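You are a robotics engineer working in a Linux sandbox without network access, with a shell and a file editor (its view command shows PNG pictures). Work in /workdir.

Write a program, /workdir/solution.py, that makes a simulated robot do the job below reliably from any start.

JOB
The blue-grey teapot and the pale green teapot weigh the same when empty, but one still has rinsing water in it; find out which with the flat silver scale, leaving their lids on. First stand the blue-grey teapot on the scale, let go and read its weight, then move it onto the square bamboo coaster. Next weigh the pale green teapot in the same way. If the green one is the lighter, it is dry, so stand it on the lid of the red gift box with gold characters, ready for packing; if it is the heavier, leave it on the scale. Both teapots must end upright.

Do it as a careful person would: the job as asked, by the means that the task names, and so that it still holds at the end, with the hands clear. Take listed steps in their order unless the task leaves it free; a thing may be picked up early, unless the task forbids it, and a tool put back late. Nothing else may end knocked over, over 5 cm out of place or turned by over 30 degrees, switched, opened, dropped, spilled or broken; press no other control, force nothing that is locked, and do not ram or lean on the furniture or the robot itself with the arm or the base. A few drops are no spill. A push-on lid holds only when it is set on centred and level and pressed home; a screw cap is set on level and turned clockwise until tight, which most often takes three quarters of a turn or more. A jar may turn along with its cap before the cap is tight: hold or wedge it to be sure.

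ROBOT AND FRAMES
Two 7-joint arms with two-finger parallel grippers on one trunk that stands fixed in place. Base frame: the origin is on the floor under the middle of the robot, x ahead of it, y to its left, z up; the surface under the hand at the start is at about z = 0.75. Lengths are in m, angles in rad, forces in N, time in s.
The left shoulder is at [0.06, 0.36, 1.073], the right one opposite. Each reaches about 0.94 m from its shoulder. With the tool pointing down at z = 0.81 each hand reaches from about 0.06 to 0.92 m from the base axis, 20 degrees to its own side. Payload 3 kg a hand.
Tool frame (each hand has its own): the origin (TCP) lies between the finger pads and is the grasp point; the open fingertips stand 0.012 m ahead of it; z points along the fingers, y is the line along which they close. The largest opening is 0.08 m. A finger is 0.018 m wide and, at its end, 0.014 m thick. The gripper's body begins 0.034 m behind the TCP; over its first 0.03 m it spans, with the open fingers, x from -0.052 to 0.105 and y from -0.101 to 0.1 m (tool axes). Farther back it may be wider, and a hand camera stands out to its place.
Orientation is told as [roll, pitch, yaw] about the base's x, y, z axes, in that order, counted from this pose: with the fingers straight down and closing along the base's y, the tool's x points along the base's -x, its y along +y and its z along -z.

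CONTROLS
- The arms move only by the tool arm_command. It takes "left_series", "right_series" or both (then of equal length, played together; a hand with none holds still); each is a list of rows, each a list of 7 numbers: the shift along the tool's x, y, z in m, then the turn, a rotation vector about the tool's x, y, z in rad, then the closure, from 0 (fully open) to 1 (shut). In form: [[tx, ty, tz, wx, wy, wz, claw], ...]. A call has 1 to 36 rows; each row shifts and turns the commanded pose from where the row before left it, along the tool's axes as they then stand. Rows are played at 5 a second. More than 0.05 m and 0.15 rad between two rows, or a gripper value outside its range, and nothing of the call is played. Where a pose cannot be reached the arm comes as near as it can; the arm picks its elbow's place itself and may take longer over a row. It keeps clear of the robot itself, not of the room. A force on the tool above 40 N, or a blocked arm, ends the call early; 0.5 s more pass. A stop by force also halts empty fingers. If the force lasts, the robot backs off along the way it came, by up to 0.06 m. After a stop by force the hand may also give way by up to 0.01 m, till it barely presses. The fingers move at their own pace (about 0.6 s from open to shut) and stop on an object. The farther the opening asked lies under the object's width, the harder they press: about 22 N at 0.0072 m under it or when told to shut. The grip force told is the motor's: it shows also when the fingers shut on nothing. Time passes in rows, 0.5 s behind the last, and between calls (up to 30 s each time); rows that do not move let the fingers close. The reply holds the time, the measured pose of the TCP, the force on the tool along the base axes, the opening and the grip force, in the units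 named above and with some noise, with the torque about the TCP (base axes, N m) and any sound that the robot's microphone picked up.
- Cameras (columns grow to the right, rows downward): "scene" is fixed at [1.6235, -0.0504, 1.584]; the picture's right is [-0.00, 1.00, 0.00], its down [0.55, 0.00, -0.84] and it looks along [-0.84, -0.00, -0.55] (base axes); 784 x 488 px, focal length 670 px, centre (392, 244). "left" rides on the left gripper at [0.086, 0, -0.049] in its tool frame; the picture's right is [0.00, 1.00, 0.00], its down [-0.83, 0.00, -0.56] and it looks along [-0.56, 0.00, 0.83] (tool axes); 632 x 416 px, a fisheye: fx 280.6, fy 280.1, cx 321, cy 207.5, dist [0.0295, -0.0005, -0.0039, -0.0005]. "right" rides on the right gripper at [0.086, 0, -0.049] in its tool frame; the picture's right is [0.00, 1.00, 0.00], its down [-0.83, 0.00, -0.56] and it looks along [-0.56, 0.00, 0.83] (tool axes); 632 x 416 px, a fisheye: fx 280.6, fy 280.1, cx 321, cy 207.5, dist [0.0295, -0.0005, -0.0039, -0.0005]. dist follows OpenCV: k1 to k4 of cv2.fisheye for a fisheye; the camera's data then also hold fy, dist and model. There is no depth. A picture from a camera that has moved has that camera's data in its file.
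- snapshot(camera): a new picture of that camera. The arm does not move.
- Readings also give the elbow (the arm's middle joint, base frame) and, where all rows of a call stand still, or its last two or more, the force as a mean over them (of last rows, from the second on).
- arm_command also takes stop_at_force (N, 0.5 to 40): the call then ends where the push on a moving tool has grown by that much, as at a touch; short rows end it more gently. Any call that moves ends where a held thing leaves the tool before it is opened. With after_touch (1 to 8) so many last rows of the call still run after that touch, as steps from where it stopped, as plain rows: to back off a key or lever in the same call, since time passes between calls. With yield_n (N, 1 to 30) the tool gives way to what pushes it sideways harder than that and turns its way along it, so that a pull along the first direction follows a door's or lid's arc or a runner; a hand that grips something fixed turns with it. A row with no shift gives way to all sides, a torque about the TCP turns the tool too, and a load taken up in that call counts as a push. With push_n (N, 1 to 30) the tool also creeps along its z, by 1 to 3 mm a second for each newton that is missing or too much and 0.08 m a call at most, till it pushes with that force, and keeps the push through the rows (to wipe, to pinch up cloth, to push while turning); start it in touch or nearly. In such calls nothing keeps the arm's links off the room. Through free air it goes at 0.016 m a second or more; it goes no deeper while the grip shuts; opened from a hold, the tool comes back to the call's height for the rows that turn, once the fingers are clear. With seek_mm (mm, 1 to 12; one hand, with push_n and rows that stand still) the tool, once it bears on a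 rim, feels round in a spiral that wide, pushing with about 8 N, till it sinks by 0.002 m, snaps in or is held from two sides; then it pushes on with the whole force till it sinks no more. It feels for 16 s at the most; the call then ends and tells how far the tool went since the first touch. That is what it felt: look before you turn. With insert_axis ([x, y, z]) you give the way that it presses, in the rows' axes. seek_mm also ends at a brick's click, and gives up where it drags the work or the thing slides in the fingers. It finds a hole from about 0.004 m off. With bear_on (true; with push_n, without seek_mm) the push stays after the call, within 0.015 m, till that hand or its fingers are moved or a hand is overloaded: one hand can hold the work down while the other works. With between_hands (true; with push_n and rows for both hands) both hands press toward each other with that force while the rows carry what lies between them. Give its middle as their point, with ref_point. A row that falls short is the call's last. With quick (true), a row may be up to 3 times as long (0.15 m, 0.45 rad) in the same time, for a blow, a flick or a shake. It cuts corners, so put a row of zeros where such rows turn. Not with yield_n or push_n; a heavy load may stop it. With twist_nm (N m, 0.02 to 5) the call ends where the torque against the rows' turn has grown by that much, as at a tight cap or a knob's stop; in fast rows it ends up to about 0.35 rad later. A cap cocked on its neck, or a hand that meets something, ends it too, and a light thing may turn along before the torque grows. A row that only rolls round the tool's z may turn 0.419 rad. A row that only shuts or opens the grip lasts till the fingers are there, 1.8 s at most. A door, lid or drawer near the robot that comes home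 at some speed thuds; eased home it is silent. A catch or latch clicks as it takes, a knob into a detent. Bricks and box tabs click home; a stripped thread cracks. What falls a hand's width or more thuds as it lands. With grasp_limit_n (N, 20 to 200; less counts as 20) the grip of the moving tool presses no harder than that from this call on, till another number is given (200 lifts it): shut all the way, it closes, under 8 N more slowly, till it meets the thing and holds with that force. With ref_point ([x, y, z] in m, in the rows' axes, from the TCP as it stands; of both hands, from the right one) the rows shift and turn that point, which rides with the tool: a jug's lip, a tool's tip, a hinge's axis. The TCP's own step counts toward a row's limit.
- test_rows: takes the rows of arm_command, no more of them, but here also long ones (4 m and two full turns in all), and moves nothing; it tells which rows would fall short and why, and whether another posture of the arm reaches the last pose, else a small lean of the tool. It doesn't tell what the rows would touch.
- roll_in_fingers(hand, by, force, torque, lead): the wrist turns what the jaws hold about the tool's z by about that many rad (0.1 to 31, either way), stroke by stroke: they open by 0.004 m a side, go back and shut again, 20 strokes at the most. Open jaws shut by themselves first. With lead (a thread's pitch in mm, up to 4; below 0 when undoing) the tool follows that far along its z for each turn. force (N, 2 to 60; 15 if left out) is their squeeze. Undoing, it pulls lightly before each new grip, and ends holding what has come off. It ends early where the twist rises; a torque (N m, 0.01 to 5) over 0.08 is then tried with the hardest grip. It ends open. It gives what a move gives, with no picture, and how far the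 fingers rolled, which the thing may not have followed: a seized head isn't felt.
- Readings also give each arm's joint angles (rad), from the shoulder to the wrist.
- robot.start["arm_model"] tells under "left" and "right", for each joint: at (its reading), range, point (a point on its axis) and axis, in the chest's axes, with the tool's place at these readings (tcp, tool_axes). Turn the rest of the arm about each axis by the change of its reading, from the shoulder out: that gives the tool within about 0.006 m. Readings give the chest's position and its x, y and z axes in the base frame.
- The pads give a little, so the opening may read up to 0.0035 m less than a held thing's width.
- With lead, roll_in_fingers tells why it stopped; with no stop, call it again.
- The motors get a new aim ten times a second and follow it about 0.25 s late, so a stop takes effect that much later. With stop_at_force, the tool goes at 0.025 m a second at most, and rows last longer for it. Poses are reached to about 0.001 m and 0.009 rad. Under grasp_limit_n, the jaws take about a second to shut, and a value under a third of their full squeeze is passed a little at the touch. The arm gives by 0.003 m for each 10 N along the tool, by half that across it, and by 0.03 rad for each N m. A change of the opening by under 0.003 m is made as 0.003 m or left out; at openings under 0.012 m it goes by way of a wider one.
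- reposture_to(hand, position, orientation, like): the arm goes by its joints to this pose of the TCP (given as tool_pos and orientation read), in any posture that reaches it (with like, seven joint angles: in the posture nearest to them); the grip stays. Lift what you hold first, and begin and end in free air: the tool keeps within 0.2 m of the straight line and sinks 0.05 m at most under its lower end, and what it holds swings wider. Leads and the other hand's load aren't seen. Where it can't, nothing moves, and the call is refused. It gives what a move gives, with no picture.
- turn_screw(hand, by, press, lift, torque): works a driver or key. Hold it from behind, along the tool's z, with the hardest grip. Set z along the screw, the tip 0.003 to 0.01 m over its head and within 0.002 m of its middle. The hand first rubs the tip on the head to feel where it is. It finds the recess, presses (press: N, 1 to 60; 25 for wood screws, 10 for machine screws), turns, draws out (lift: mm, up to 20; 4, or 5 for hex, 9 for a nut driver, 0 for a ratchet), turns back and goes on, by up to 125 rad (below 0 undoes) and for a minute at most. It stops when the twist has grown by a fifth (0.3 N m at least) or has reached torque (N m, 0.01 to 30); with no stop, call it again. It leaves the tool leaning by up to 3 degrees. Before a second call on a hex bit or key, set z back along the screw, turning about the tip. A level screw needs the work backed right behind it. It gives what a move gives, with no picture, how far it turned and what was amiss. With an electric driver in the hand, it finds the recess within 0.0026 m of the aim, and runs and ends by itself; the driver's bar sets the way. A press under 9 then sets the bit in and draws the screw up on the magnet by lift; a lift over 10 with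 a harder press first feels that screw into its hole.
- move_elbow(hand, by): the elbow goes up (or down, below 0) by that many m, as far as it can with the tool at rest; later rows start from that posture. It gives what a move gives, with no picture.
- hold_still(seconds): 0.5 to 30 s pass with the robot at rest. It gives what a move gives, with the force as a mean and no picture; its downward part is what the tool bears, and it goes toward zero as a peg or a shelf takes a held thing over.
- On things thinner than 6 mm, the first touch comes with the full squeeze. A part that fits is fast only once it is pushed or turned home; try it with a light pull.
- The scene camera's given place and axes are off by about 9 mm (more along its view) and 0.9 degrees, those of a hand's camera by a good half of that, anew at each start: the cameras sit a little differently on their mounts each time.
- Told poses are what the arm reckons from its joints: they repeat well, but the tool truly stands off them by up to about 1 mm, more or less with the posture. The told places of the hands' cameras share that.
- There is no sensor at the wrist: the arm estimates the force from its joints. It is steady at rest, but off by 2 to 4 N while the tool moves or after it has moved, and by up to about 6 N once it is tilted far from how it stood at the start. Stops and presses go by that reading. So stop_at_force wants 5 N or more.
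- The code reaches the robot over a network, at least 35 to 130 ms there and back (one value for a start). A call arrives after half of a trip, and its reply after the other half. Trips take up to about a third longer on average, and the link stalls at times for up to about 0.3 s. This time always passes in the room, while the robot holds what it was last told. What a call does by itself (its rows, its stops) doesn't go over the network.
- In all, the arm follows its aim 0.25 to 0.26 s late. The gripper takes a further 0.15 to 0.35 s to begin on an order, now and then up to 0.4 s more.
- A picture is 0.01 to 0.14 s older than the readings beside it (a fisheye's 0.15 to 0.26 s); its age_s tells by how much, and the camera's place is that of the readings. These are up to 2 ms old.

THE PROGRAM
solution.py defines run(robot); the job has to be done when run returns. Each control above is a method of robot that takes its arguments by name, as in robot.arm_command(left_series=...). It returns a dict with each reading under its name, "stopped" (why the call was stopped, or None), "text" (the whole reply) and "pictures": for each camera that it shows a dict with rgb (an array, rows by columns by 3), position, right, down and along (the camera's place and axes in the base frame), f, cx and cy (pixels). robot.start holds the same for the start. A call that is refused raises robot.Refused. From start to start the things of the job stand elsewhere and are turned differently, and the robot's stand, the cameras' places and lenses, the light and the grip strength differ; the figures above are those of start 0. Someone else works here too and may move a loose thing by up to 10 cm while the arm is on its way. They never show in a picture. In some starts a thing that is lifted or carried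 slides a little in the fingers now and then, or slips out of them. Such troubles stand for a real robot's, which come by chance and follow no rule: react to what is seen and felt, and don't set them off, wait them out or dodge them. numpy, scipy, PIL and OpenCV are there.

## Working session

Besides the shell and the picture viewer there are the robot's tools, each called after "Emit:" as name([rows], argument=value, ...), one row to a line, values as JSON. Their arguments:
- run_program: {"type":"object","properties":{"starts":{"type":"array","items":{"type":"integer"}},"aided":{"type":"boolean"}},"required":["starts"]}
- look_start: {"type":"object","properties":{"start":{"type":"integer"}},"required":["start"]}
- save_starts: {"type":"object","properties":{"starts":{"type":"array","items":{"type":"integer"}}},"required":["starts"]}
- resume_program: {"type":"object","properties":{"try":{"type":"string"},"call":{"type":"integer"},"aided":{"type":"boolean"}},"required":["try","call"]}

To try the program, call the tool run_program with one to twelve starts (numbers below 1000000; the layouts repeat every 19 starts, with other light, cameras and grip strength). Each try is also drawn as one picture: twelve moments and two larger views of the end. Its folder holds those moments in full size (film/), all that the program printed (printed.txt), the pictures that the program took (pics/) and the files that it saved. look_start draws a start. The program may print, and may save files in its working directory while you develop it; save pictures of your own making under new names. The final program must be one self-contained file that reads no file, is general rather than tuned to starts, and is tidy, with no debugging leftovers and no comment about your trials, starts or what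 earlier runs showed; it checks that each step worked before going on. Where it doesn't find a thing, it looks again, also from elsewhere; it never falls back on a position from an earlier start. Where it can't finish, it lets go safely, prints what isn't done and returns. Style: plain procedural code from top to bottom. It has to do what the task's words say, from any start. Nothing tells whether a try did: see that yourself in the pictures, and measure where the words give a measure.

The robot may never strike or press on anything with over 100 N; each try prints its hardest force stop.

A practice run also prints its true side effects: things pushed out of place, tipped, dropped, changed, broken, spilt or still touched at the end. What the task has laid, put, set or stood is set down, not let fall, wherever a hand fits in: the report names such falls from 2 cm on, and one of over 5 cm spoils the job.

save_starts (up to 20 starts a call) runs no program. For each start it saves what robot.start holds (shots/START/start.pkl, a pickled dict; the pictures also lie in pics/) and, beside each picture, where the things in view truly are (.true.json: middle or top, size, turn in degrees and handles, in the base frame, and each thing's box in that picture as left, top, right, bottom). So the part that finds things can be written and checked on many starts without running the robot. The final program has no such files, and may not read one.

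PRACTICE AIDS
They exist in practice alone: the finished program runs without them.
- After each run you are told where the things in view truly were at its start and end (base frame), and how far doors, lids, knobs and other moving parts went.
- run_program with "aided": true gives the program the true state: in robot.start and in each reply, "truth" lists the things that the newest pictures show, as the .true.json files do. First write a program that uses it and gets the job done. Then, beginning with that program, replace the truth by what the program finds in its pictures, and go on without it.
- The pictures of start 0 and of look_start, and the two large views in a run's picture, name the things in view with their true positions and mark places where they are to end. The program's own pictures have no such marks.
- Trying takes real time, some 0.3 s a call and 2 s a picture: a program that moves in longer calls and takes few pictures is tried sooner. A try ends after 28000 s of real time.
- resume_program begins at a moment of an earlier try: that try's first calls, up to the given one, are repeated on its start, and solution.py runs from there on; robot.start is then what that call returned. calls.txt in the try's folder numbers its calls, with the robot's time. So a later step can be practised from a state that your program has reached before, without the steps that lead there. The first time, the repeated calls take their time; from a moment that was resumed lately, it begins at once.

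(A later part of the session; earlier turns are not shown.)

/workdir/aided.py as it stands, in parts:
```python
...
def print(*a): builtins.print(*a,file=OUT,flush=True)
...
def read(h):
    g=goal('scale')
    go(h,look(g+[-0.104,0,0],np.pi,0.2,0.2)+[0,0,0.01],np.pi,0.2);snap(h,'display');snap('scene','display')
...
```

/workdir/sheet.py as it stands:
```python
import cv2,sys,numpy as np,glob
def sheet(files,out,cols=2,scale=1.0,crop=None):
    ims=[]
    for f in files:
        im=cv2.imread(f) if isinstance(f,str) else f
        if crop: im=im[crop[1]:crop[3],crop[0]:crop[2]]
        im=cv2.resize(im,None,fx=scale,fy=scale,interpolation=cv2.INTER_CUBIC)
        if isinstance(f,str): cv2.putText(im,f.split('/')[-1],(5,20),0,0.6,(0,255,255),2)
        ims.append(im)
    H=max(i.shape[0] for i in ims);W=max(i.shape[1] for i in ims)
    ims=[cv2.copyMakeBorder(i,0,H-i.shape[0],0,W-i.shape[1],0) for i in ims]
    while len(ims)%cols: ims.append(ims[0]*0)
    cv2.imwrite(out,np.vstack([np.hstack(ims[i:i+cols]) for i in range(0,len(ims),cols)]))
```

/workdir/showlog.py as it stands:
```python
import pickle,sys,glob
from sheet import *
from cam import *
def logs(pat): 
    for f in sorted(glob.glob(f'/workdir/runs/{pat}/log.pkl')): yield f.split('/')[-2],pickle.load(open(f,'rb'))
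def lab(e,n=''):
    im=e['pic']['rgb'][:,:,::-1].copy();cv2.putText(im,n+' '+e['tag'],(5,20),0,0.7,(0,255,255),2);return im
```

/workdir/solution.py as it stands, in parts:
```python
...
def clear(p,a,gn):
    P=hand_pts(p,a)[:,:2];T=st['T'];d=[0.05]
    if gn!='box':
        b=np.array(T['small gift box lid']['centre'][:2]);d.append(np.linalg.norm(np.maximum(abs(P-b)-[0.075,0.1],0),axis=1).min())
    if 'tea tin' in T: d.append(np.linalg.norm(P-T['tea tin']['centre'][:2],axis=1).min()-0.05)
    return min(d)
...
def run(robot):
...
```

View /workdir/v/a.png

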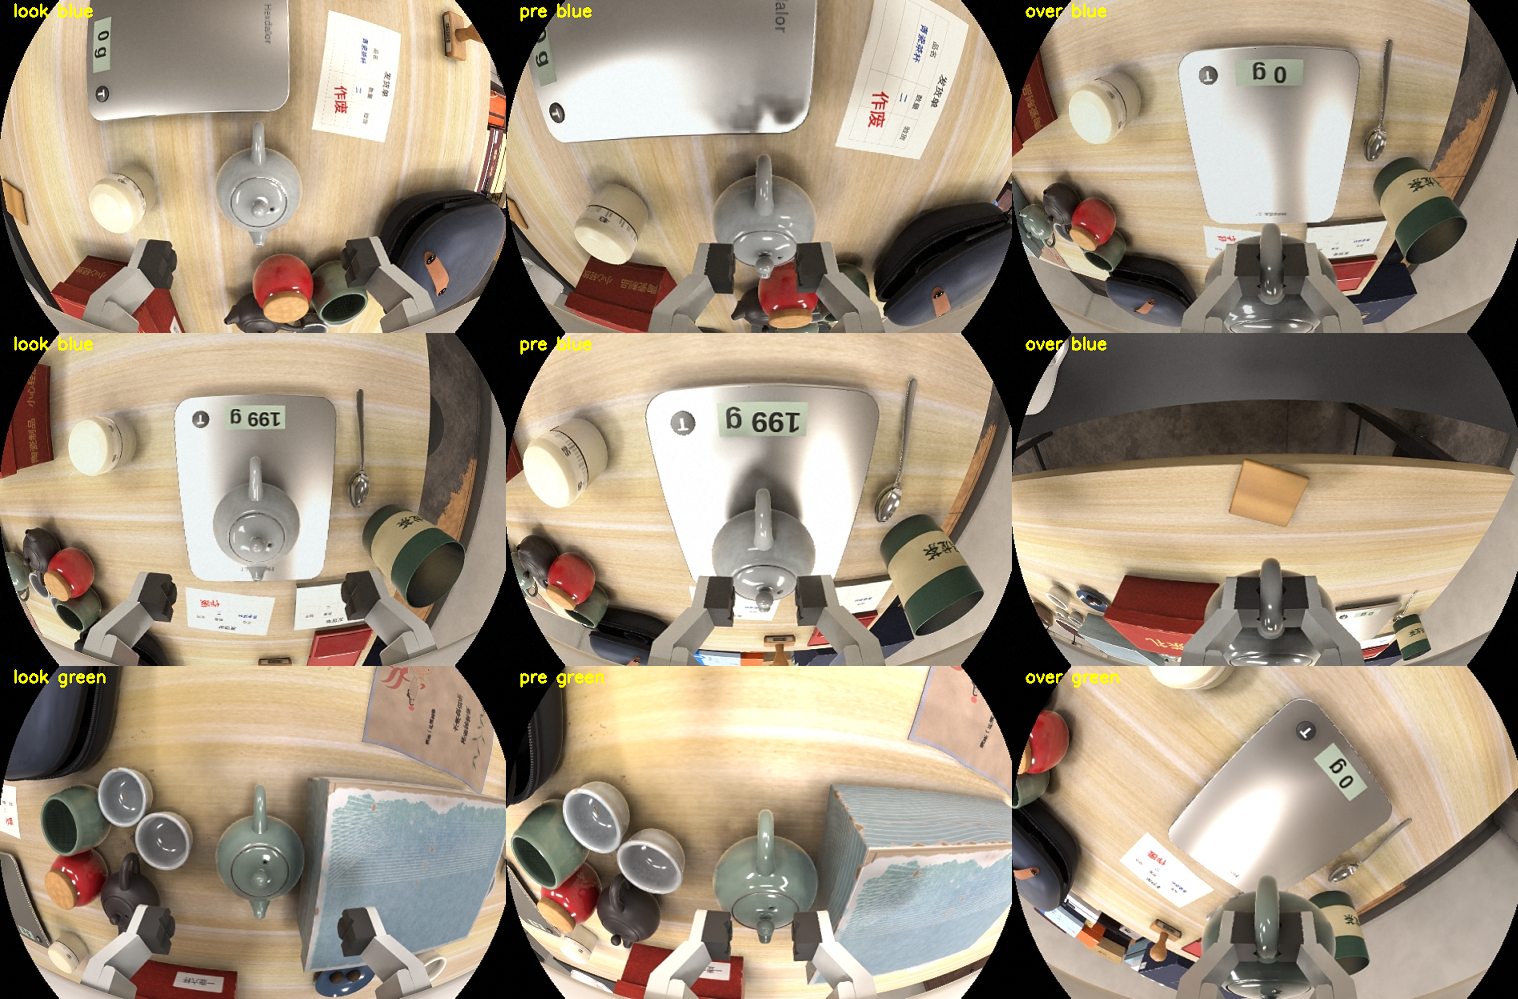

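```bash
cd /workdir
cat > p1_see.py <<'E'
"""Weigh the blue-grey and the pale green teapot, and put each where it belongs.

The teapots are carried by the top of their handles. Everything is found with
the hand cameras, whose mounts are first calibrated on the finger pads.
"""
import cv2
import numpy as np
from scipy.optimize import least_squares
from scipy.spatial.transform import Rotation

# The robot. Lengths are in m, angles in rad.
SIDE = {'left': 1, 'right': -1}
SHOULDER = np.array([0.06, 0.36, 1.073])
CAMERA_PLACE = np.array([0.086, 0.0, -0.049])
CAMERA_AXIS = np.array([-0.56, 0.0, 0.83])
PAD_OUTLINE = np.array([[0.0093, 0.043, 0.008], [0.0093, 0.0483, 0.008], [0.0093, 0.0483, -0.0062],
                        [-0.0093, 0.0483, -0.0062], [-0.0093, 0.043, -0.0062]])
WIDE_OPEN = 0.08

# The table and the things on it. A colour is (red over blue, green over the
# other two) on a log scale, counted from the colour of the table top.
TABLE = 0.75
TABLE_MIDDLE = np.array([0.6, 0.0])
TABLE_SPAN = np.array([0.44, 0.6])
TALLEST = 0.115
MAP_CELL = 0.005
SEAM_RADIUS = 0.0239
BODY_RADIUS = 0.0425
POTS = {
    'blue-grey teapot': {'colour': (-0.27, -0.03), 'seam': 0.056, 'grip': (0.0495, 0.050)},
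    'pale green teapot': {'colour': (-0.29, 0.04), 'seam': 0.058, 'grip': (0.0515, 0.052)},
}
PLACES = {
    'scale': {'size': (0.22, 0.17), 'height': 0.018, 'colour': (-0.2, -0.02), 'spread': (0.13, 0.05)},
    'coaster': {'size': (0.075, 0.075), 'height': 0.007, 'colour': (0.5, 0.08), 'spread': (0.26, 0.1)},
    'gift box': {'size': (0.15, 0.2), 'height': 0.1, 'colour': (0.85, -0.45), 'spread': (0.6, 0.3)},
}

# What the program has learnt so far in this run.
MOUNT = {}      # hand -> shift and turn of its camera, in the camera's axes
WOOD = {}       # hand -> colour and brightness of the table top in its camera
FOUND = {}      # name -> (middle of a teapot's foot or of a place's top, turn)


# ---------------------------------------------------------------- geometry

def heading(turn):
    """Level unit vectors that point along the given turns."""
    turn = np.asarray(turn, float)
    return np.stack([np.cos(turn), np.sin(turn), 0 * turn], -1)


def wrap(angle):
    return (angle + np.pi) % (2 * np.pi) - np.pi


def grid(middle, span, cell):
    """Points on the table top, up to span from the middle."""
    x, y = (m + cell * np.arange(-round(s / cell), round(s / cell) + 1)
            for m, s in zip(middle, np.broadcast_to(span, 2)))
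    return np.stack(np.broadcast_arrays(x[:, None], y[None], TABLE), -1)


def beyond_edge(points, middle, turn, size):
    """How far points lie outside a level rectangle; below 0 inside it."""
    offset = points[..., :2] - middle[:2]
    return np.maximum(abs(offset @ heading(turn)[:2]) - size[0] / 2,
                      abs(offset @ heading(turn + np.pi / 2)[:2]) - size[1] / 2)


def floor_at(points):
    """Height of the surface that a teapot would stand on at these points."""
    floor = np.full(points.shape[:-1], TABLE)
    for place in PLACES.keys() & FOUND.keys():
        floor[beyond_edge(points, *FOUND[place], PLACES[place]['size']) < 0] = FOUND[place][0][2]
    return floor


def peak(scores):
    return np.unravel_index(np.argmax(scores), scores.shape)


# ---------------------------------------------------------------- pictures

def tool_frame(hand, readings):
    axes = Rotation.from_euler('xyz', readings[hand + '_orientation']).as_matrix()
    return np.array(readings[hand + '_tool_pos'], float), axes * [-1, 1, -1]


def make_view(hand, picture, readings):
    """A hand camera's picture with its log colours and its thin dark lines."""
    red, green, blue = np.moveaxis(np.log(picture['rgb'].astype(np.float32) + 8), -1, 0)
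    light = (red + green + blue) / 3
    lines = cv2.morphologyEx(cv2.GaussianBlur(light, (0, 0), 0.6), cv2.MORPH_BLACKHAT,
                             cv2.getStructuringElement(cv2.MORPH_ELLIPSE, (7, 7)))
    return dict(picture, hand=hand, tool=tool_frame(hand, readings), light=light,
                opening=readings[hand + '_gripper_width'], lines=np.minimum(lines, 0.2),
                tone=np.dstack([red - blue, green - (red + blue) / 2, light]))


def pixels(view, points, mount=None):
    """Where base-frame points lie in a fisheye picture."""
    mount = MOUNT[view['hand']] if mount is None else mount
    axes = np.array([view['right'], view['down'], view['along']], float).T
    local = (points - view['position'] - axes @ mount[:3]) @ (axes @ Rotation.from_rotvec(mount[3:]).as_matrix())
    radius = np.hypot(local[..., 0], local[..., 1]) + 1e-9
    angle = np.minimum(np.arctan2(radius, local[..., 2]), 1.5)
    bent = angle * np.polyval([*view['dist'][::-1], 1], angle ** 2)
    return local[..., :2] * (bent / radius)[..., None] * [view['f'], view['fy']] + [view['cx'], view['cy']]


def pick(image, spots):
    """Values of an image at a table of pixel spots; NaN outside the image."""
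    spots = spots.astype(np.float32)
    return cv2.remap(image, spots[..., 0], spots[..., 1], cv2.INTER_LINEAR, borderValue=(np.nan,) * 4)


def sample(view, layer, points):
    return pick(view[layer], pixels(view, points))


def tool_pixels(view, points, mount=None):
    place, axes = view['tool']
    return pixels(view, place + points @ axes.T, mount)


def calibrate_mount(views):
    """Shift and turn a camera until the outline of the open pads fits its pictures."""
    light = cv2.GaussianBlur(np.max([view['light'] for view in views], 0), (0, 0), 0.7)
    edges = PAD_OUTLINE[:-1] + np.linspace(0.15, 0.85, 10)[:, None, None] * np.diff(PAD_OUTLINE, axis=0)

    def outlines(mount):
        return np.array([tool_pixels(views[0], edges * [1, side, 1], mount) for side in (-1, 1)])

    mount = np.zeros(6)
    for reach, step, gap in ((26, 1, 2), (3, 0.25, 1.5), (1, 0.1, 1.2)):
        shifts = grid((0, 0), reach, step)[..., :2].reshape(-1, 1, 2)
        seen = []
        for side, outline in zip((-1, 1), outlines(mount)):
            along = outline[-1] - outline[0]
            outward = gap * side * along[:, ::-1] * [1, -1] / np.linalg.norm(along, axis=1, keepdims=True)
            outer, inner = (pick(light, (outline + way).reshape(-1, 2) + shifts) for way in (outward, -outward))
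            contrast = np.tanh(2 * (outer - inner)).mean(1)
            seen.append(outline.mean((0, 1)) + shifts[np.argmax(contrast), 0])
        mount = least_squares(lambda m: np.r_[(outlines(m).mean((1, 2)) - seen).ravel() / 0.3,
                                              m[:3] / 0.0035, m[3:] / 0.006], mount, x_scale=0.005).x
    return mount


def wood_tone(views):
    """The commonest tone on the table top."""
    tones = np.concatenate([sample(view, 'tone', grid(TABLE_MIDDLE, (0.35, 0.35), 0.005)).reshape(-1, 3)
                            for view in views])
    tones = tones[np.isfinite(tones[:, 0])]
    wood = np.median(tones, 0)
    for _ in range(3):
        wood = np.median(tones[(abs(tones[:, 0] - wood[0]) < 0.25) & (tones[:, 2] > wood[2] - 0.3)], 0)
    return wood


def clean_view(view):
    """Count a view's tones from the table's, and blank the gripper and the lens's rim."""
    rows, columns = np.indices(view['light'].shape)
    hidden = (np.hypot(columns - view['cx'], rows - view['cy']) > 1.07 * view['f']).astype(np.uint8)
    half = view['opening'] / 2
    fingertip = [(x, half + y, z) for x in (-0.011, 0.011) for y in (-0.001, 0.014) for z in (-0.008, 0.01)]
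    shank = [(x, half + y, z) for x in (-0.012, 0.012) for y, z in
             ((0.007, -0.005), (0.015, -0.005), (0.0, -0.034), (0.033, -0.034), (0.031, -0.022))]
    parts = [np.array(part) * [1, side, 1] for part in (fingertip, shank) for side in (-1, 1)]
    parts += [np.array([(x, y + dy, z) for x in (-0.02, 0.03) for dy in (0, 0.02) for z in (-0.032, -0.05)])
              for y in np.arange(-0.11, 0.1, 0.02)]
    for part in parts:
        cv2.fillConvexPoly(hidden, cv2.convexHull(tool_pixels(view, part).astype(np.int32)), 1)
    view['tone'] -= WOOD[view['hand']]
    view['tone'][hidden > 0] = view['lines'][hidden > 0] = np.nan
    return view


def likeness(tones, colour, spread):
    """From 0 to 1, how well tones match a colour."""
    return np.exp(-0.5 * (((tones[..., :2] - colour) / spread) ** 2).sum(-1)).astype(np.float32)


def blend(views, maps, points):
    """Mean of the views' maps where they saw anything; nearer cameras count for more."""
    weights = np.array([np.isfinite(values) / ((points - view['position']) ** 2).sum(-1) ** 3
                        for view, values in zip(views, maps)])
    return ((np.nan_to_num(maps) * weights).sum(0) / (weights.sum(0) + 1e-9)).astype(np.float32)


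def mean_over(values, shape):
    """Mean of a map over a shape that is centred on each of its cells in turn."""
    return cv2.filter2D(values, -1, (shape / shape.sum()).astype(np.float32), borderType=cv2.BORDER_CONSTANT)


# ---------------------------------------------------------------- finding things

def find_place(views, name, middle, span):
    """The best rectangle of a place's size and colour: its top's middle, its turn and a score."""
    place = PLACES[name]
    size = place['size']
    cell = max(size) / 60
    points = grid(middle, span + max(size), cell) + [0, 0, place['height']]
    like = blend(views, [likeness(sample(view, 'tone', points), place['colour'], place['spread'])
                         for view in views], points)
    stencil = grid((0, 0), 0.8 * max(size), cell)
    best = (None, None, -np.inf)
    for turn in np.arange(0, np.pi, np.pi / 48):
        beyond = beyond_edge(stencil, np.zeros(2), turn, size) / cell
        scores = (mean_over(like, beyond < 0) + mean_over(like, abs(beyond + 2) < 2)) / 2
        scores -= mean_over(like, abs(beyond - 2.5) < 2)
        if scores.max() > best[2]:
            best = (points[peak(scores)], turn, scores.max())
    return best


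def find_pot(views, name, middle, span):
    """The best teapot of a colour, by its lid's round seam: its foot's middle, its turn and a score."""
    pot = POTS[name]
    points = grid(middle, span + 0.05, 0.001)
    points[..., 2] = floor_at(points) + pot['seam']
    radius = np.linalg.norm(grid((0, 0), 0.06, 0.001)[..., :2], axis=-1)
    maps = []
    for view in views:
        lines, tones = sample(view, 'lines', points), sample(view, 'tone', points)
        seam = mean_over(np.nan_to_num(lines), abs(radius - SEAM_RADIUS) < 0.0008)
        seam -= mean_over(np.nan_to_num(lines), abs(radius - SEAM_RADIUS - 0.006) < 0.002)
        glaze = likeness(tones, pot['colour'], (0.13, 0.045)) * (tones[..., 2] > -0.75)
        glaze = mean_over(np.nan_to_num(glaze), radius < 0.034)
        maps.append(cv2.dilate(seam * glaze / 0.2, np.ones((5, 5))) + 0 * lines)
    scores = blend(views, maps, points)
    seam = points[peak(scores)]
    view = min(views, key=lambda v: np.linalg.norm(seam - v['position'])
               + np.isnan(sample(v, 'lines', seam + 0.05 * heading([range(7)]))).mean())
    ring = SEAM_RADIUS * heading(np.linspace(0, 2 * np.pi, 72, endpoint=False))
    for reach in (0.006, 0.001):
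        centres = (grid(seam, reach, reach / 8) + [0, 0, seam[2] - TABLE]).reshape(-1, 1, 3)
        seam = centres[np.argmax(np.nan_to_num(sample(view, 'lines', centres + ring)).mean(1)), 0]
    foot = seam - [0, 0, pot['seam']]
    turn, clarity = handle_turn(view, name, foot)
    return foot, turn, scores.max(), clarity


def handle_turn(view, name, foot):
    """The direction in which a thin bar of the teapot's glaze stands out from its body."""
    turns = np.radians(np.arange(360))
    out, across = heading(turns)[:, None], heading(turns + np.pi / 2)[:, None]
    arc = np.array([(0.049, 0.049), (0.053, 0.048), (0.057, 0.046), (0.06, 0.043), (0.062, 0.04), (0.063, 0.036)])
    bar = foot + out * arc[:, :1] + arc[:, 1:] * [0, 0, 1]

    def strip(*offsets):
        return np.mean([sample(view, 'tone', bar + offset * across) for offset in offsets], 0)

    middle = strip(-0.003, -0.001, 0.001, 0.003)
    sides = [np.linalg.norm((middle - strip(side * 0.006, side * 0.008)) * [1, 2, 0.4], axis=-1) for side in (-1, 1)]
    scores = np.nan_to_num(np.minimum(np.minimum(*sides), 0.3) * likeness(middle, POTS[name]['colour'], (0.2, 0.08)))
    scores = np.mean([np.roll(scores.mean(1), shift) for shift in range(-2, 3)], 0)
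    best = np.argmax(scores)
    return turns[best], (scores[best], scores[abs(wrap(turns - turns[best])) > 0.3].max())
E
cat > off.py <<'E'
import importlib,sys,time,pickle,glob,numpy as np,cv2
from sheet import sheet
from showlog import logs
import p1_see as S
np.set_printoptions(precision=3,suppress=True,linewidth=220)
def truth_pot(T,n):
    t=T[n];a=np.radians(t['yaw']+180);c=np.array(t['centre'])-S.heading(a)*(0.009 if n=='blue' else 0.010);c[2]=t['foot_top_z'][0];return c,a
TN={'scale':'tea scale','coaster':'bamboo coaster','gift box':'small gift box lid'}
def truth_place(T,n):
    t=T[TN[n]];return np.r_[t['centre'][:2],t['foot_top_z'][1]],np.radians(t['yaw']+90)
PN={'blue':'blue-grey teapot','green':'pale green teapot'}
def setup(L):
    S.MOUNT.clear();S.WOOD.clear();S.FOUND.clear();V=[]
    for h in S.SIDE:
        vs=[S.make_view(h,e['pic'],e['r']) for e in L if e['cam']==h and e['tag'] in('start','survey')]
        S.MOUNT[h]=S.calibrate_mount(vs);S.WOOD[h]=S.wood_tone(vs);V+=[S.clean_view(v) for v in vs]
    T=[e for e in L if e['tag']=='survey'][-1]['T']
    return V,T
def view(e): return S.clean_view(S.make_view(e['cam'],e['pic'],e['r']))
E
cat > t.py <<'E'
from off import *
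for n,L in logs('00[67]*'):
    V,T=setup(L);out=[n];t0=time.time()
    for p in S.PLACES:
        c,a,s=S.find_place(V,p,S.TABLE_MIDDLE,S.TABLE_SPAN);S.FOUND[p]=(c,a);tc,ta=truth_place(T,p)
        out.append(f'{p[:4]} {np.round((c-tc)[:2]*1000)} {np.degrees(S.wrap(4*(a-ta))/4):.0f} {s:.2f}')
    for k,p in PN.items():
        c,a,s,cl=S.find_pot(V,p,S.TABLE_MIDDLE,S.TABLE_SPAN);tc,ta=truth_pot(T,k)
        out.append(f'{k} {np.round((c-tc)[:2]*1000)} {np.degrees(S.wrap(a-ta)):.0f} {s:.2f} {cl[0]:.2f}/{cl[1]:.2f}')
    print(*out,f'{time.time()-t0:.1f}s',sep=' | ')
E
python t.py
```

```text
006_start0 | scal [1. 0.] 0 0.65 | coas [2. 1.] -1 0.53 | gift [0. 0.] 0 0.56 | blue [   7. -678.] 7 0.19 0.14/0.10 | green [-14.  17.] -10 0.13 0.13/0.09 | 20.6s
006_start13 | scal [-1. -4.] 0 0.63 | coas [ 2. -1.] -1 0.69 | gift [ 3. -3.] 0 0.65 | blue [ 0. -3.] -2 0.20 0.16/0.03 | green [ 2. -3.] -2 0.18 0.17/0.07 | 19.0s
006_start5 | scal [-2. -2.] 0 0.58 | coas [-1. -1.] 1 0.56 | gift [ 0. -0.] 0 0.66 | blue [ 0. -1.] 0 0.23 0.16/0.03 | green [-0. -0.] 0 0.16 0.13/0.09 | 19.7s
007_start1 | scal [-2. -4.] 0 0.61 | coas [-1. -2.] -1 0.68 | gift [-3.  0.] 0 0.61 | blue [-1. -2.] 0 0.22 0.17/0.03 | green [-3. -2.] -1 0.15 0.15/0.08 | 17.2s
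007_start13 | scal [-1. -4.] 0 0.63 | coas [ 2. -2.] -1 0.68 | gift [ 3. -3.] 0 0.65 | blue [ 0. -3.] -2 0.20 0.15/0.04 | green [ 2. -3.] -2 0.18 0.17/0.07 | 16.2s
007_start15 | scal [-1.  0.] 0 0.60 | coas [-1. -2.] 2 0.45 | gift [ 0. -3.] 0 0.57 | blue [-149. -637.] 61 0.16 0.03/0.03 | green [-16.   7.] -121 0.10 0.09/0.08 | 18.3s
007_start17 | scal [-6.  1.] 0 0.56 | coas [-4. -1.] 1 0.65 | gift [ 0. -0.] 0 0.70 | blue [  16. -677.] 32 0.21 0.14/0.09 | green [ 1. -0.] 1 0.18 0.12/0.07 | 16.5s
007_start23 | scal [ 1. -4.] 0 0.58 | coas [ 3. -2.] 0 0.63 | gift [0. 0.] 0 0.62 | blue [-140. -635.] 45 0.21 0.04/0.03 | green [ 2. -2.] -3 0.20 0.15/0.08 | 16.4s
007_start29 | scal [1. 1.] 0 0.63 | coas [2. 0.] -2 0.62 | gift [ 3. -0.] 0 0.54 | blue [  17. -681.] 31 0.23 0.13/0.08 | green [ 3. -1.] -2 0.25 0.18/0.10 | 18.8s
007_start3 | scal [-7.  6.] 0 0.62 | coas [-5.  3.] -1 0.54 | gift [0. 0.] 0 0.63 | blue [-2.  3.] -3 0.21 0.12/0.07 | green [2. 1.] -1 0.26 0.20/0.09 | 14.8s
007_start8 | scal [-2. -1.] 0 0.56 | coas [-0.  1.] 0 0.64 | gift [0. 0.] 0 0.64 | blue [-0.  1.] -2 0.28 0.14/0.08 | green [-0. -0.] 4 0.15 0.15/0.08 | 16.0s
```

```bash
cd /workdir && cat > t.py <<'E'
from off import *
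rows=[]
for n,L in logs('00[67]*'):
    if n not in('006_start0','007_start15','007_start23'): continue
    V,T=setup(L)
    P=S.grid((0.72,-0.2),(0.22,0.55),0.002)+[0,0,0.045]
    tone=np.dstack([S.blend(V,[S.sample(v,'tone',P)[...,i] for v in V],P) for i in range(3)])
    rgb=np.dstack([S.blend(V,[S.pick(v['rgb'][...,i].astype(np.float32),S.pixels(v,P))+0*S.sample(v,'lines',P) for v in V],P) for i in (2,1,0)])
    b=S.likeness(tone,(-.27,-.03),(.13,.045))*(tone[...,2]>-.75);g=S.likeness(tone,(-.29,.04),(.13,.045))*(tone[...,2]>-.75)
    v=V[5];l=np.nan_to_num(S.sample(v,'lines',P))*1270
    rows+=[rgb.astype(np.uint8),(np.dstack([b,g,0*b])*255).astype(np.uint8),cv2.cvtColor(l.astype(np.uint8),cv2.COLOR_GRAY2BGR)]
sheet(rows,'v/a.png',3)
E
python t.py
```

```text
(no output)
```

View /workdir/v/a.png

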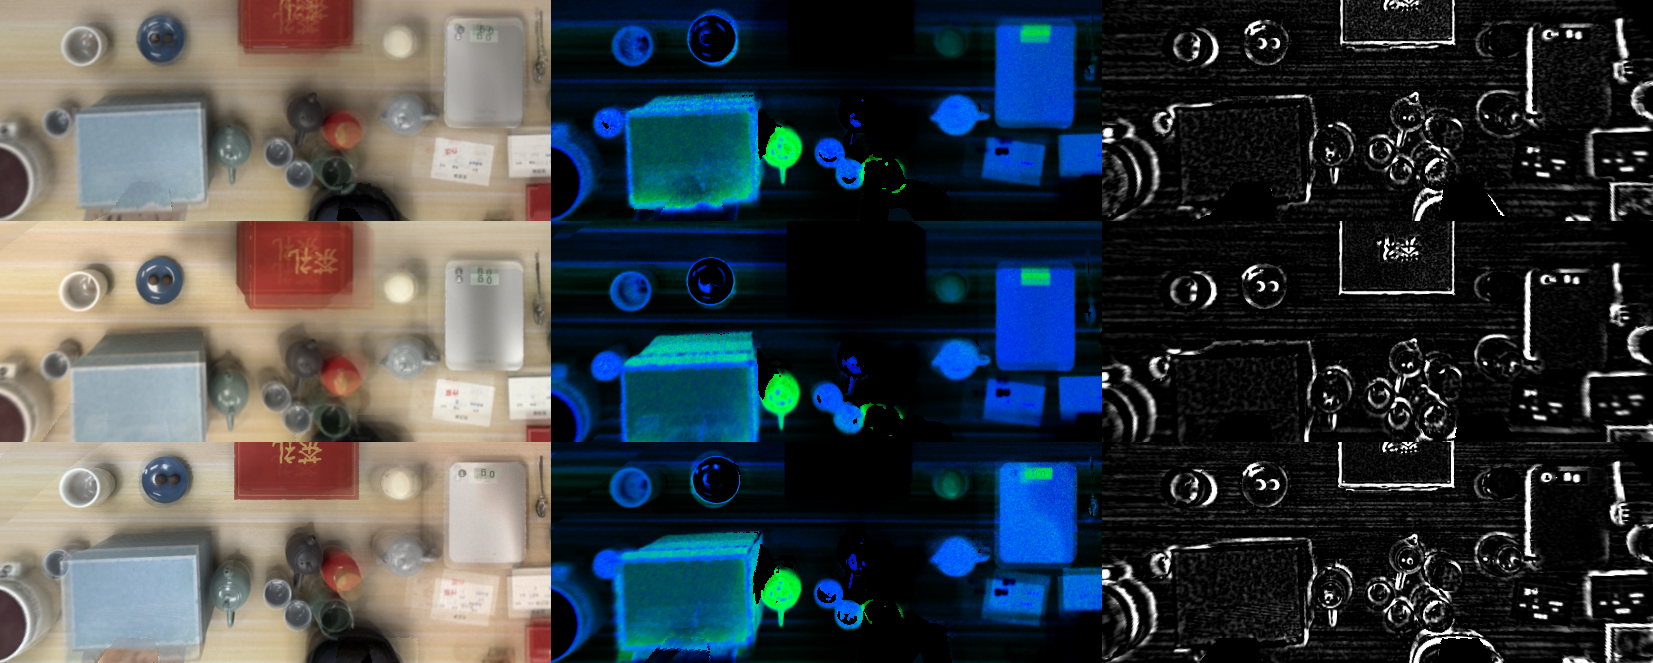

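```bash
cd /workdir && python - <<'E'
s=open('p1_see.py').read()
i=s.index('def find_place(')
s=s[:i]+'''def find_place(views, name, middle, span):
    """The best rectangle of a place's size and colour: its top's middle, its turn and a score."""
    place = PLACES[name]
    size = place['size']
    cell = max(size) / 36
    points = grid(middle, span + max(size), cell) + [0, 0, place['height']]
    like = blend(views, [likeness(sample(view, 'tone', points), place['colour'], place['spread'])
                         for view in views], points)
    stencil = grid((0, 0), 0.85 * max(size), cell)
    best = (None, None, -np.inf)
    for turn in np.arange(0, np.pi, np.pi / 36):
        beyond = beyond_edge(stencil, np.zeros(2), turn, size) / cell
        scores = contrast(like, beyond)
        if scores.max() > best[2]:
            best = (points[peak(scores)], turn, scores.max())
    return best


def glaze(view, name, points):
    """From 0 to 1, how much these points look like a teapot's glaze."""
    tones = sample(view, 'tone', points)
    return likeness(tones, POTS[name]['colour'], (0.13, 0.045)) * np.clip((tones[..., 2] + 1.2) / 0.4, 0, 1)


def likely_pots(views, name):
    """Foot and turn of the round things of a teapot's colour and size, the likeliest first."""
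    cell = 0.0025
    points = grid(TABLE_MIDDLE, TABLE_SPAN, cell) + [0, 0, 0.035]
    like = blend(views, [glaze(view, name, points) for view in views], points)
    radius = np.linalg.norm(grid((0, 0), 0.06, cell)[..., :2], axis=-1)
    scores = contrast(like, (radius - BODY_RADIUS) / cell)
    ranked = []
    for _ in range(4):
        foot = points[peak(scores)] - [0, 0, 0.035]
        turn, clarity = handle_turn(views, name, foot)
        ranked.append((scores.max() * (clarity + 0.05), foot, turn, scores.max(), clarity))
        scores[np.linalg.norm((points - foot)[..., :2], axis=-1) < 0.06] = 0
    return [entry[1:] for entry in sorted(ranked, key=lambda entry: -entry[0])]


def find_pot(view, name, middle, span):
    """The best teapot in a close view, by its lid's round seam: its foot's middle and a score."""
    points = grid(middle, span + BODY_RADIUS, 0.001)
    points[..., 2] = floor_at(points) + POTS[name]['seam']
    radius = np.linalg.norm(grid((0, 0), 0.04, 0.001)[..., :2], axis=-1)
    lines = np.nan_to_num(sample(view, 'lines', points))
    scores = mean_over(lines, abs(radius - SEAM_RADIUS) < 0.0008)
    scores -= mean_over(lines, abs(abs(radius - SEAM_RADIUS) - 0.005) < 0.0015)
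    scores *= mean_over(np.nan_to_num(glaze(view, name, points)), radius < 0.034)
    seam = points[peak(scores)]
    ring = SEAM_RADIUS * heading(np.linspace(0, 2 * np.pi, 72))
    centres = (grid(seam, 0.002, 0.0002) + [0, 0, seam[2] - TABLE]).reshape(-1, 1, 3)
    seam = centres[np.argmax(np.nan_to_num(sample(view, 'lines', centres + ring)).mean(1)), 0]
    return seam - [0, 0, POTS[name]['seam']], scores.max()


def handle_turn(views, name, foot):
    """The direction in which a thin bar of glaze stands out from a teapot, and how clearly."""
    turns = np.radians(np.arange(360))
    out, across = heading(turns)[:, None], heading(turns + np.pi / 2)[:, None]
    bar = foot + out * HANDLE_ARC[:, :1] + HANDLE_ARC[:, 1:] * [0, 0, 1]
    maps = []
    for view in views:
        middle, left, right = (np.mean([sample(view, 'tone', bar + offset * across) for offset in strip], 0)
                               for strip in ((-0.003, -0.001, 0.001, 0.003), (0.006, 0.008), (-0.006, -0.008)))
        steps = np.linalg.norm((middle - [left, right]) * [1, 2, 0.4], axis=-1).min(0)
        maps.append(np.minimum(steps, 0.3) * likeness(middle, POTS[name]['colour'], (0.2, 0.08)))
    scores = blend(views, maps, bar).mean(1)
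    scores = np.mean([np.roll(scores, shift) for shift in range(-2, 3)], 0)
    best = np.argmax(scores)
    return turns[best], scores[best], scores[abs(wrap(turns - turns[best])) > 0.3].max()
'''
s=s.replace('''# ---------------------------------------------------------------- finding things
''','''def contrast(like, beyond):
    """How well a shape, given by the distance in cells beyond its edge, stands out on a map."""
    inside = (mean_over(like, beyond < 0) + mean_over(like, abs(beyond + 1.5) < 1.5)) / 2
    return inside - mean_over(like, abs(beyond - 2) < 1.5)


# ---------------------------------------------------------------- finding things
''')
s=s.replace('''BODY_RADIUS = 0.0425
''','''BODY_RADIUS = 0.0425
HANDLE_ARC = np.array([(0.049, 0.049), (0.053, 0.048), (0.057, 0.046), (0.06, 0.043), (0.062, 0.04), (0.063, 0.036)])
''').replace("turn, clarity = handle_turn(views, name, foot)","turn, clarity, _ = handle_turn(views, name, foot)")
s=s.replace("contrast = np.tanh","darker = np.tanh").replace("np.argmax(contrast)","np.argmax(darker)")
open('p1_see.py','w').write(s)
E
cat > t.py <<'E'
from off import *
import collections
E=collections.defaultdict(list)
for n,L in logs('00[67]*'):
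    V,T=setup(L);out=[n];t0=time.time()
    for p in S.PLACES:
        c,a,s=S.find_place(V,p,S.TABLE_MIDDLE,S.TABLE_SPAN);S.FOUND[p]=(c,a);tc,ta=truth_place(T,p)
        E[p].append([*(c-tc)[:2]*1000,s])
    for k,p in PN.items():
        C=S.likely_pots(V,p);c,a,s,cl=C[0];tc,ta=truth_pot(T,k)
        out.append(f'{k} {np.round((c-tc)[:2]*1000)} {np.degrees(S.wrap(a-ta)):.0f} {s:.2f} {cl:.2f} next {C[1][2]:.2f} {C[1][3]:.2f}')
    print(*out,f'{time.time()-t0:.1f}s',sep=' | ')
    for e in L:
        tg=e['tag'].split()
        if e['cam']=='scene': continue
        if tg[0] in('look','pre','up','after') and e['T'][tg[1]]['tilt']==0:
            v=view(e);tc,ta=truth_pot(e['T'],tg[1]);c,s=S.find_pot(v,PN[tg[1]],tc,0.13);a,c1,c2=S.handle_turn([v],PN[tg[1]],c)
            d=c-tc;o=S.find_pot(v,PN['blue' if tg[1]=='green' else 'green'],tc,0.13)
            k=('far' if tg[0] in('look','after') else 'near',tg[1])
            E[k].append([d@S.heading(ta)*1000,d@S.heading(ta+np.pi/2)*1000,np.degrees(S.wrap(a-ta)),s*100,c1*100,c1/c2,o[1]/s])
            if np.linalg.norm(d)>0.005 or (k[0]=='far' and abs(S.wrap(a-ta))>0.1): print('   BAD',e['tag'],np.array(E[k][-1]),d[2],tc)
        if tg[0]=='over':
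            v=view(e);q=np.array(e['r'][e['cam']+'_tool_pos'])
            for p in S.PLACES:
                tc,ta=truth_place(e['T'],p)
                if np.linalg.norm((q-tc)[:2])<0.085:
                    c,a,s=S.find_place([v],p,tc,0.12);E['over',p].append([*(c-tc)[:2]*1000,s])
        if tg[0]=='after':
            v=view(e);q=truth_pot(e['T'],tg[1])[0]
            for p in S.PLACES:
                tc,ta=truth_place(e['T'],p)
                if np.linalg.norm((q-tc)[:2])<0.04:
                    c,a,s=S.find_place([v],p,tc,0.12);E['after',p].append([*(c-tc)[:2]*1000,s])
np.set_printoptions(precision=2)
for k,v in E.items(): print(k,len(v),'med',np.median(v,0),'min',np.min(v,0),'max',np.max(v,0))
E
python t.py
```

```text
006_start0 | blue [ 2. -0.] -1 0.57 0.13 next 0.33 0.14 | green [2. 0.] 0 0.60 0.13 next 0.23 0.10 | 4.1s
   BAD after green [ -0.266  -1.539 178.      7.316  20.139   1.038   0.533] 0.0 [0.668 0.22  0.768]
006_start13 | blue [ 2. -3.] 0 0.54 0.13 next 0.32 0.13 | green [ 4. -5.] 0 0.57 0.15 next 0.22 0.10 | 3.5s
006_start5 | blue [0. 0.] -1 0.58 0.14 next 0.33 0.10 | green [-1. -2.] 2 0.56 0.12 next 0.22 0.11 | 3.1s
   BAD up blue [-20.2     0.6    -1.      4.388  12.766   1.04    0.339] -0.018000000000000016 [0.668 0.269 0.768]
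   BAD after blue [-11.6     1.6    -1.      3.787  14.328   2.15    0.457] -0.018000000000000016 [0.668 0.269 0.768]
   BAD look blue [-11.6     1.8    -1.      3.764  15.076   2.101   0.475] -0.018000000000000016 [0.668 0.269 0.768]
   BAD pre blue [-19.8     0.2     0.      4.414  12.027   1.035   0.351] -0.018000000000000016 [0.668 0.269 0.768]
   BAD up green [-18.883  -1.107   1.      3.49   15.434   1.174   0.624] -0.018000000000000016 [0.669 0.27  0.768]
   BAD after green [-5.511 -0.744  1.     3.262 16.177  1.414  0.739] -0.018000000000000016 [0.669 0.27  0.768]
   BAD look green [-5.064 -0.771  1.     3.754 16.427  1.506  0.638] -0.018000000000000016 [0.669 0.27  0.768]
   BAD pre green [-18.883  -1.107   1.      3.574  15.548   1.211   0.562] -0.018000000000000016 [0.669 0.27  0.768]
   BAD up green [-116.245   11.458 -172.       3.754   14.095    1.289    1.268] -0.09999999999999998 [ 0.52 -0.12  0.85]
007_start1 | blue [-2. -3.] -3 0.57 0.14 next 0.31 0.12 | green [-3. -2.] -1 0.57 0.14 next 0.26 0.11 | 4.4s
   BAD pre green [  48.43     2.149 -172.       2.144    6.571    1.088    1.221] 0.0 [0.664 0.221 0.768]
007_start13 | blue [ 2. -3.] 0 0.54 0.13 next 0.32 0.12 | green [ 4. -5.] 0 0.58 0.15 next 0.22 0.10 | 3.0s
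007_start15 | blue [ 0. -0.] -2 0.55 0.12 next 0.32 0.12 | green [ 4. -2.] 0 0.53 0.11 next 0.23 0.09 | 3.2s
007_start17 | blue [-2.  0.] -1 0.57 0.15 next 0.32 0.11 | green [ 2. -2.] 3 0.52 0.12 next 0.21 0.11 | 3.8s
   BAD after blue [   0.2     -1.8   -179.       7.181   21.26     1.089    0.372] 0.0 [0.269 0.208 0.757]
   BAD up green [-124.202    7.276 -171.       3.843   17.164    1.539    0.41 ] -0.09999999999999998 [ 0.52 -0.12  0.85]
007_start23 | blue [ 2. -3.] -1 0.55 0.14 next 0.32 0.12 | green [ 2. -5.] 1 0.56 0.14 next 0.21 0.10 | 3.9s
   BAD after green [ -1.886   0.066 178.      8.625  21.276   1.059   0.5  ] 0.0 [0.665 0.219 0.768]
   BAD look green [ -2.059  -0.034 178.      8.654  20.204   1.043   0.447] 0.0 [0.665 0.219 0.768]
007_start29 | blue [2. 0.] -1 0.59 0.12 next 0.32 0.15 | green [ 2. -2.] 1 0.59 0.15 next 0.24 0.09 | 3.2s
   BAD after blue [  -0.4      0.4   -155.      12.043    5.666    1.158    0.43 ] 0.0 [0.667 0.27  0.768]
   BAD look blue [  -0.2      0.2   -155.      12.517    5.754    1.118    0.427] 0.0 [0.667 0.27  0.768]
007_start3 | blue [-0.  0.] 3 0.56 0.11 next 0.33 0.13 | green [2. 0.] 1 0.60 0.18 next 0.21 0.08 | 3.0s
   BAD look blue [ 0.6   -6.4    0.    11.464 20.247  1.786  0.445] 0.0 [0.68 0.01 0.75]
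   BAD pre blue [ 0.6   -5.8   -1.     3.717 16.162  1.573  0.471] 0.0 [0.68 0.01 0.75]
   BAD after blue [ 1.2   -5.2    1.     9.232 13.927  2.031  0.447] 0.0 [0.616 0.17  0.768]
   BAD look blue [ 1.2   -5.     1.     9.758 13.67   2.     0.456] 0.0 [0.616 0.17  0.768]
   BAD up blue [-0.325 -5.037  0.     4.789 19.468  1.962  0.421] 0.0 [ 0.439 -0.017  0.757]
   BAD after blue [ 0.322 -5.357  0.     9.71  19.62   2.38   0.42 ] 0.0 [ 0.439 -0.017  0.757]
007_start8 | blue [0. 0.] -1 0.57 0.15 next 0.33 0.11 | green [ 2. -2.] 5 0.59 0.12 next 0.18 0.10 | 4.1s
   BAD up blue [ -22.4     -0.    -166.       5.581   14.357    1.19     0.315] -0.018000000000000016 [0.668 0.17  0.768]
   BAD after blue [-7.6    0.6    0.     4.995 13.96   1.548  0.379] -0.018000000000000016 [0.668 0.17  0.768]
   BAD look blue [-7.8    1.     0.     4.491 13.557  1.464  0.399] -0.018000000000000016 [0.668 0.17  0.768]
   BAD pre blue [ -22.6     -0.    -166.       5.714   15.475    1.353    0.319] -0.018000000000000016 [0.668 0.17  0.768]
   BAD up green [-19.33    2.742   0.      2.718  16.296   1.257   0.778] -0.018000000000000016 [0.662 0.169 0.768]
   BAD after green [-14.339   5.059  -3.      3.879  18.682   1.295   0.612] -0.018000000000000016 [0.662 0.169 0.768]
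   BAD look green [-15.187   5.074  -3.      3.97   18.967   1.381   0.616] -0.018000000000000016 [0.662 0.169 0.768]
   BAD pre green [-22.441   2.796   0.      1.969  14.863   2.323   1.156] -0.018000000000000016 [0.662 0.169 0.768]
   BAD up green [-125.441   15.132 -173.       3.974   15.262    1.953    0.501] -0.09999999999999998 [ 0.518 -0.22   0.85 ]
scale 11 med [-2.22  0.    0.62] min [-7.22 -6.11  0.57] max [530.56 545.     0.67]
coaster 11 med [ 0.08 -0.75  0.67] min [-3.58 -2.92  0.5 ] max [3.   3.5  0.73]
gift box 11 med [ 2.22 -2.22  0.66] min [-3.33 -7.78  0.59] max [ 2.22 -2.22  0.73]
('far', 'blue') 43 med [-0.8   0.6   0.   11.39 15.99  2.07  0.4 ] min [ -11.6    -6.4  -179.      3.76    5.67    1.05    0.3 ] max [ 1.2   2.4   2.   14.75 25.03  5.66  0.47]
('near', 'blue') 43 med [-0.6   0.4   0.    4.77 16.76  1.22  0.4 ] min [ -22.6    -5.8  -180.      2.29   12.03    1.02    0.27] max [ 2.4   2.2   1.    6.64 22.99  2.09  0.49]
('over', 'scale') 19 med [0.   0.   0.57] min [-177.22   -6.11    0.42] max [  0.   262.78   0.7 ]
('after', 'scale') 19 med [0.   0.   0.52] min [-226.11   -6.11    0.47] max [  0.   262.78   0.71]
('over', 'coaster') 10 med [-1.04  0.    0.66] min [-2.08 -2.08  0.55] max [2.08 6.25 0.76]
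('after', 'coaster') 10 med [-16.67 158.33   0.14] min [ -97.92 -160.42    0.13] max [122.92 160.42   0.16]
('far', 'green') 42 med [-0.08 -0.26  0.    9.71 21.87  1.41  0.4 ] min [-15.19  -2.78  -3.     3.26  15.02   1.     0.28] max [  2.47   5.07 178.    12.46  26.11   2.58   0.74]
('near', 'green') 42 med [ 0.26  0.15  0.    3.6  18.41  1.31  0.59] min [-125.44   -2.57 -179.      1.97    6.57    1.      0.37] max [ 48.43  15.13 179.     6.61  24.42   2.45   1.27]
('over', 'gift box') 8 med [0.   0.   0.53] min [-11.11 -11.11   0.48] max [0.   5.56 0.54]
('after', 'gift box') 8 med [0.   0.   0.65] min [0.   0.   0.62] max [0.   0.   0.67]
```

```bash
cd /workdir && cat > t.py <<'E'
from off import *
ims=[]
for n,L in logs('007*'):
    if n not in('007_start3','007_start29'): continue
    V,T=setup(L)
    vs=[v for v in V if v['hand']=='left'];print(S.MOUNT['left']*1000)
    g=np.exp(np.max([v['light'] for v in vs],0))
    im=cv2.cvtColor(cv2.resize(np.clip(g,0,255),None,fx=3,fy=3).astype(np.uint8),cv2.COLOR_GRAY2BGR)
    for side in(-1,1):
        cv2.polylines(im,[((S.tool_pixels(vs[0],S.PAD_OUTLINE*[1,side,1])+0.5)*3).astype(np.int32)],False,(0,0,255))
    ims.append(np.hstack([im[780:1130,400:720],im[780:1130,1200:1520]]))
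    e=[e for e in L if e['tag']=='after blue'][0];v=view(e);im=e['pic']['rgb'][:,:,::-1].copy();im[np.isnan(v['lines'])]//=2;ims.append(im)
sheet(ims,'v/a.png',2)
E
python t.py
```

```text
[ 3.548  8.218  8.861 -0.983  2.281  1.561]
[ 2.48  -8.861 -2.759  1.93  -0.209 -2.139]
```

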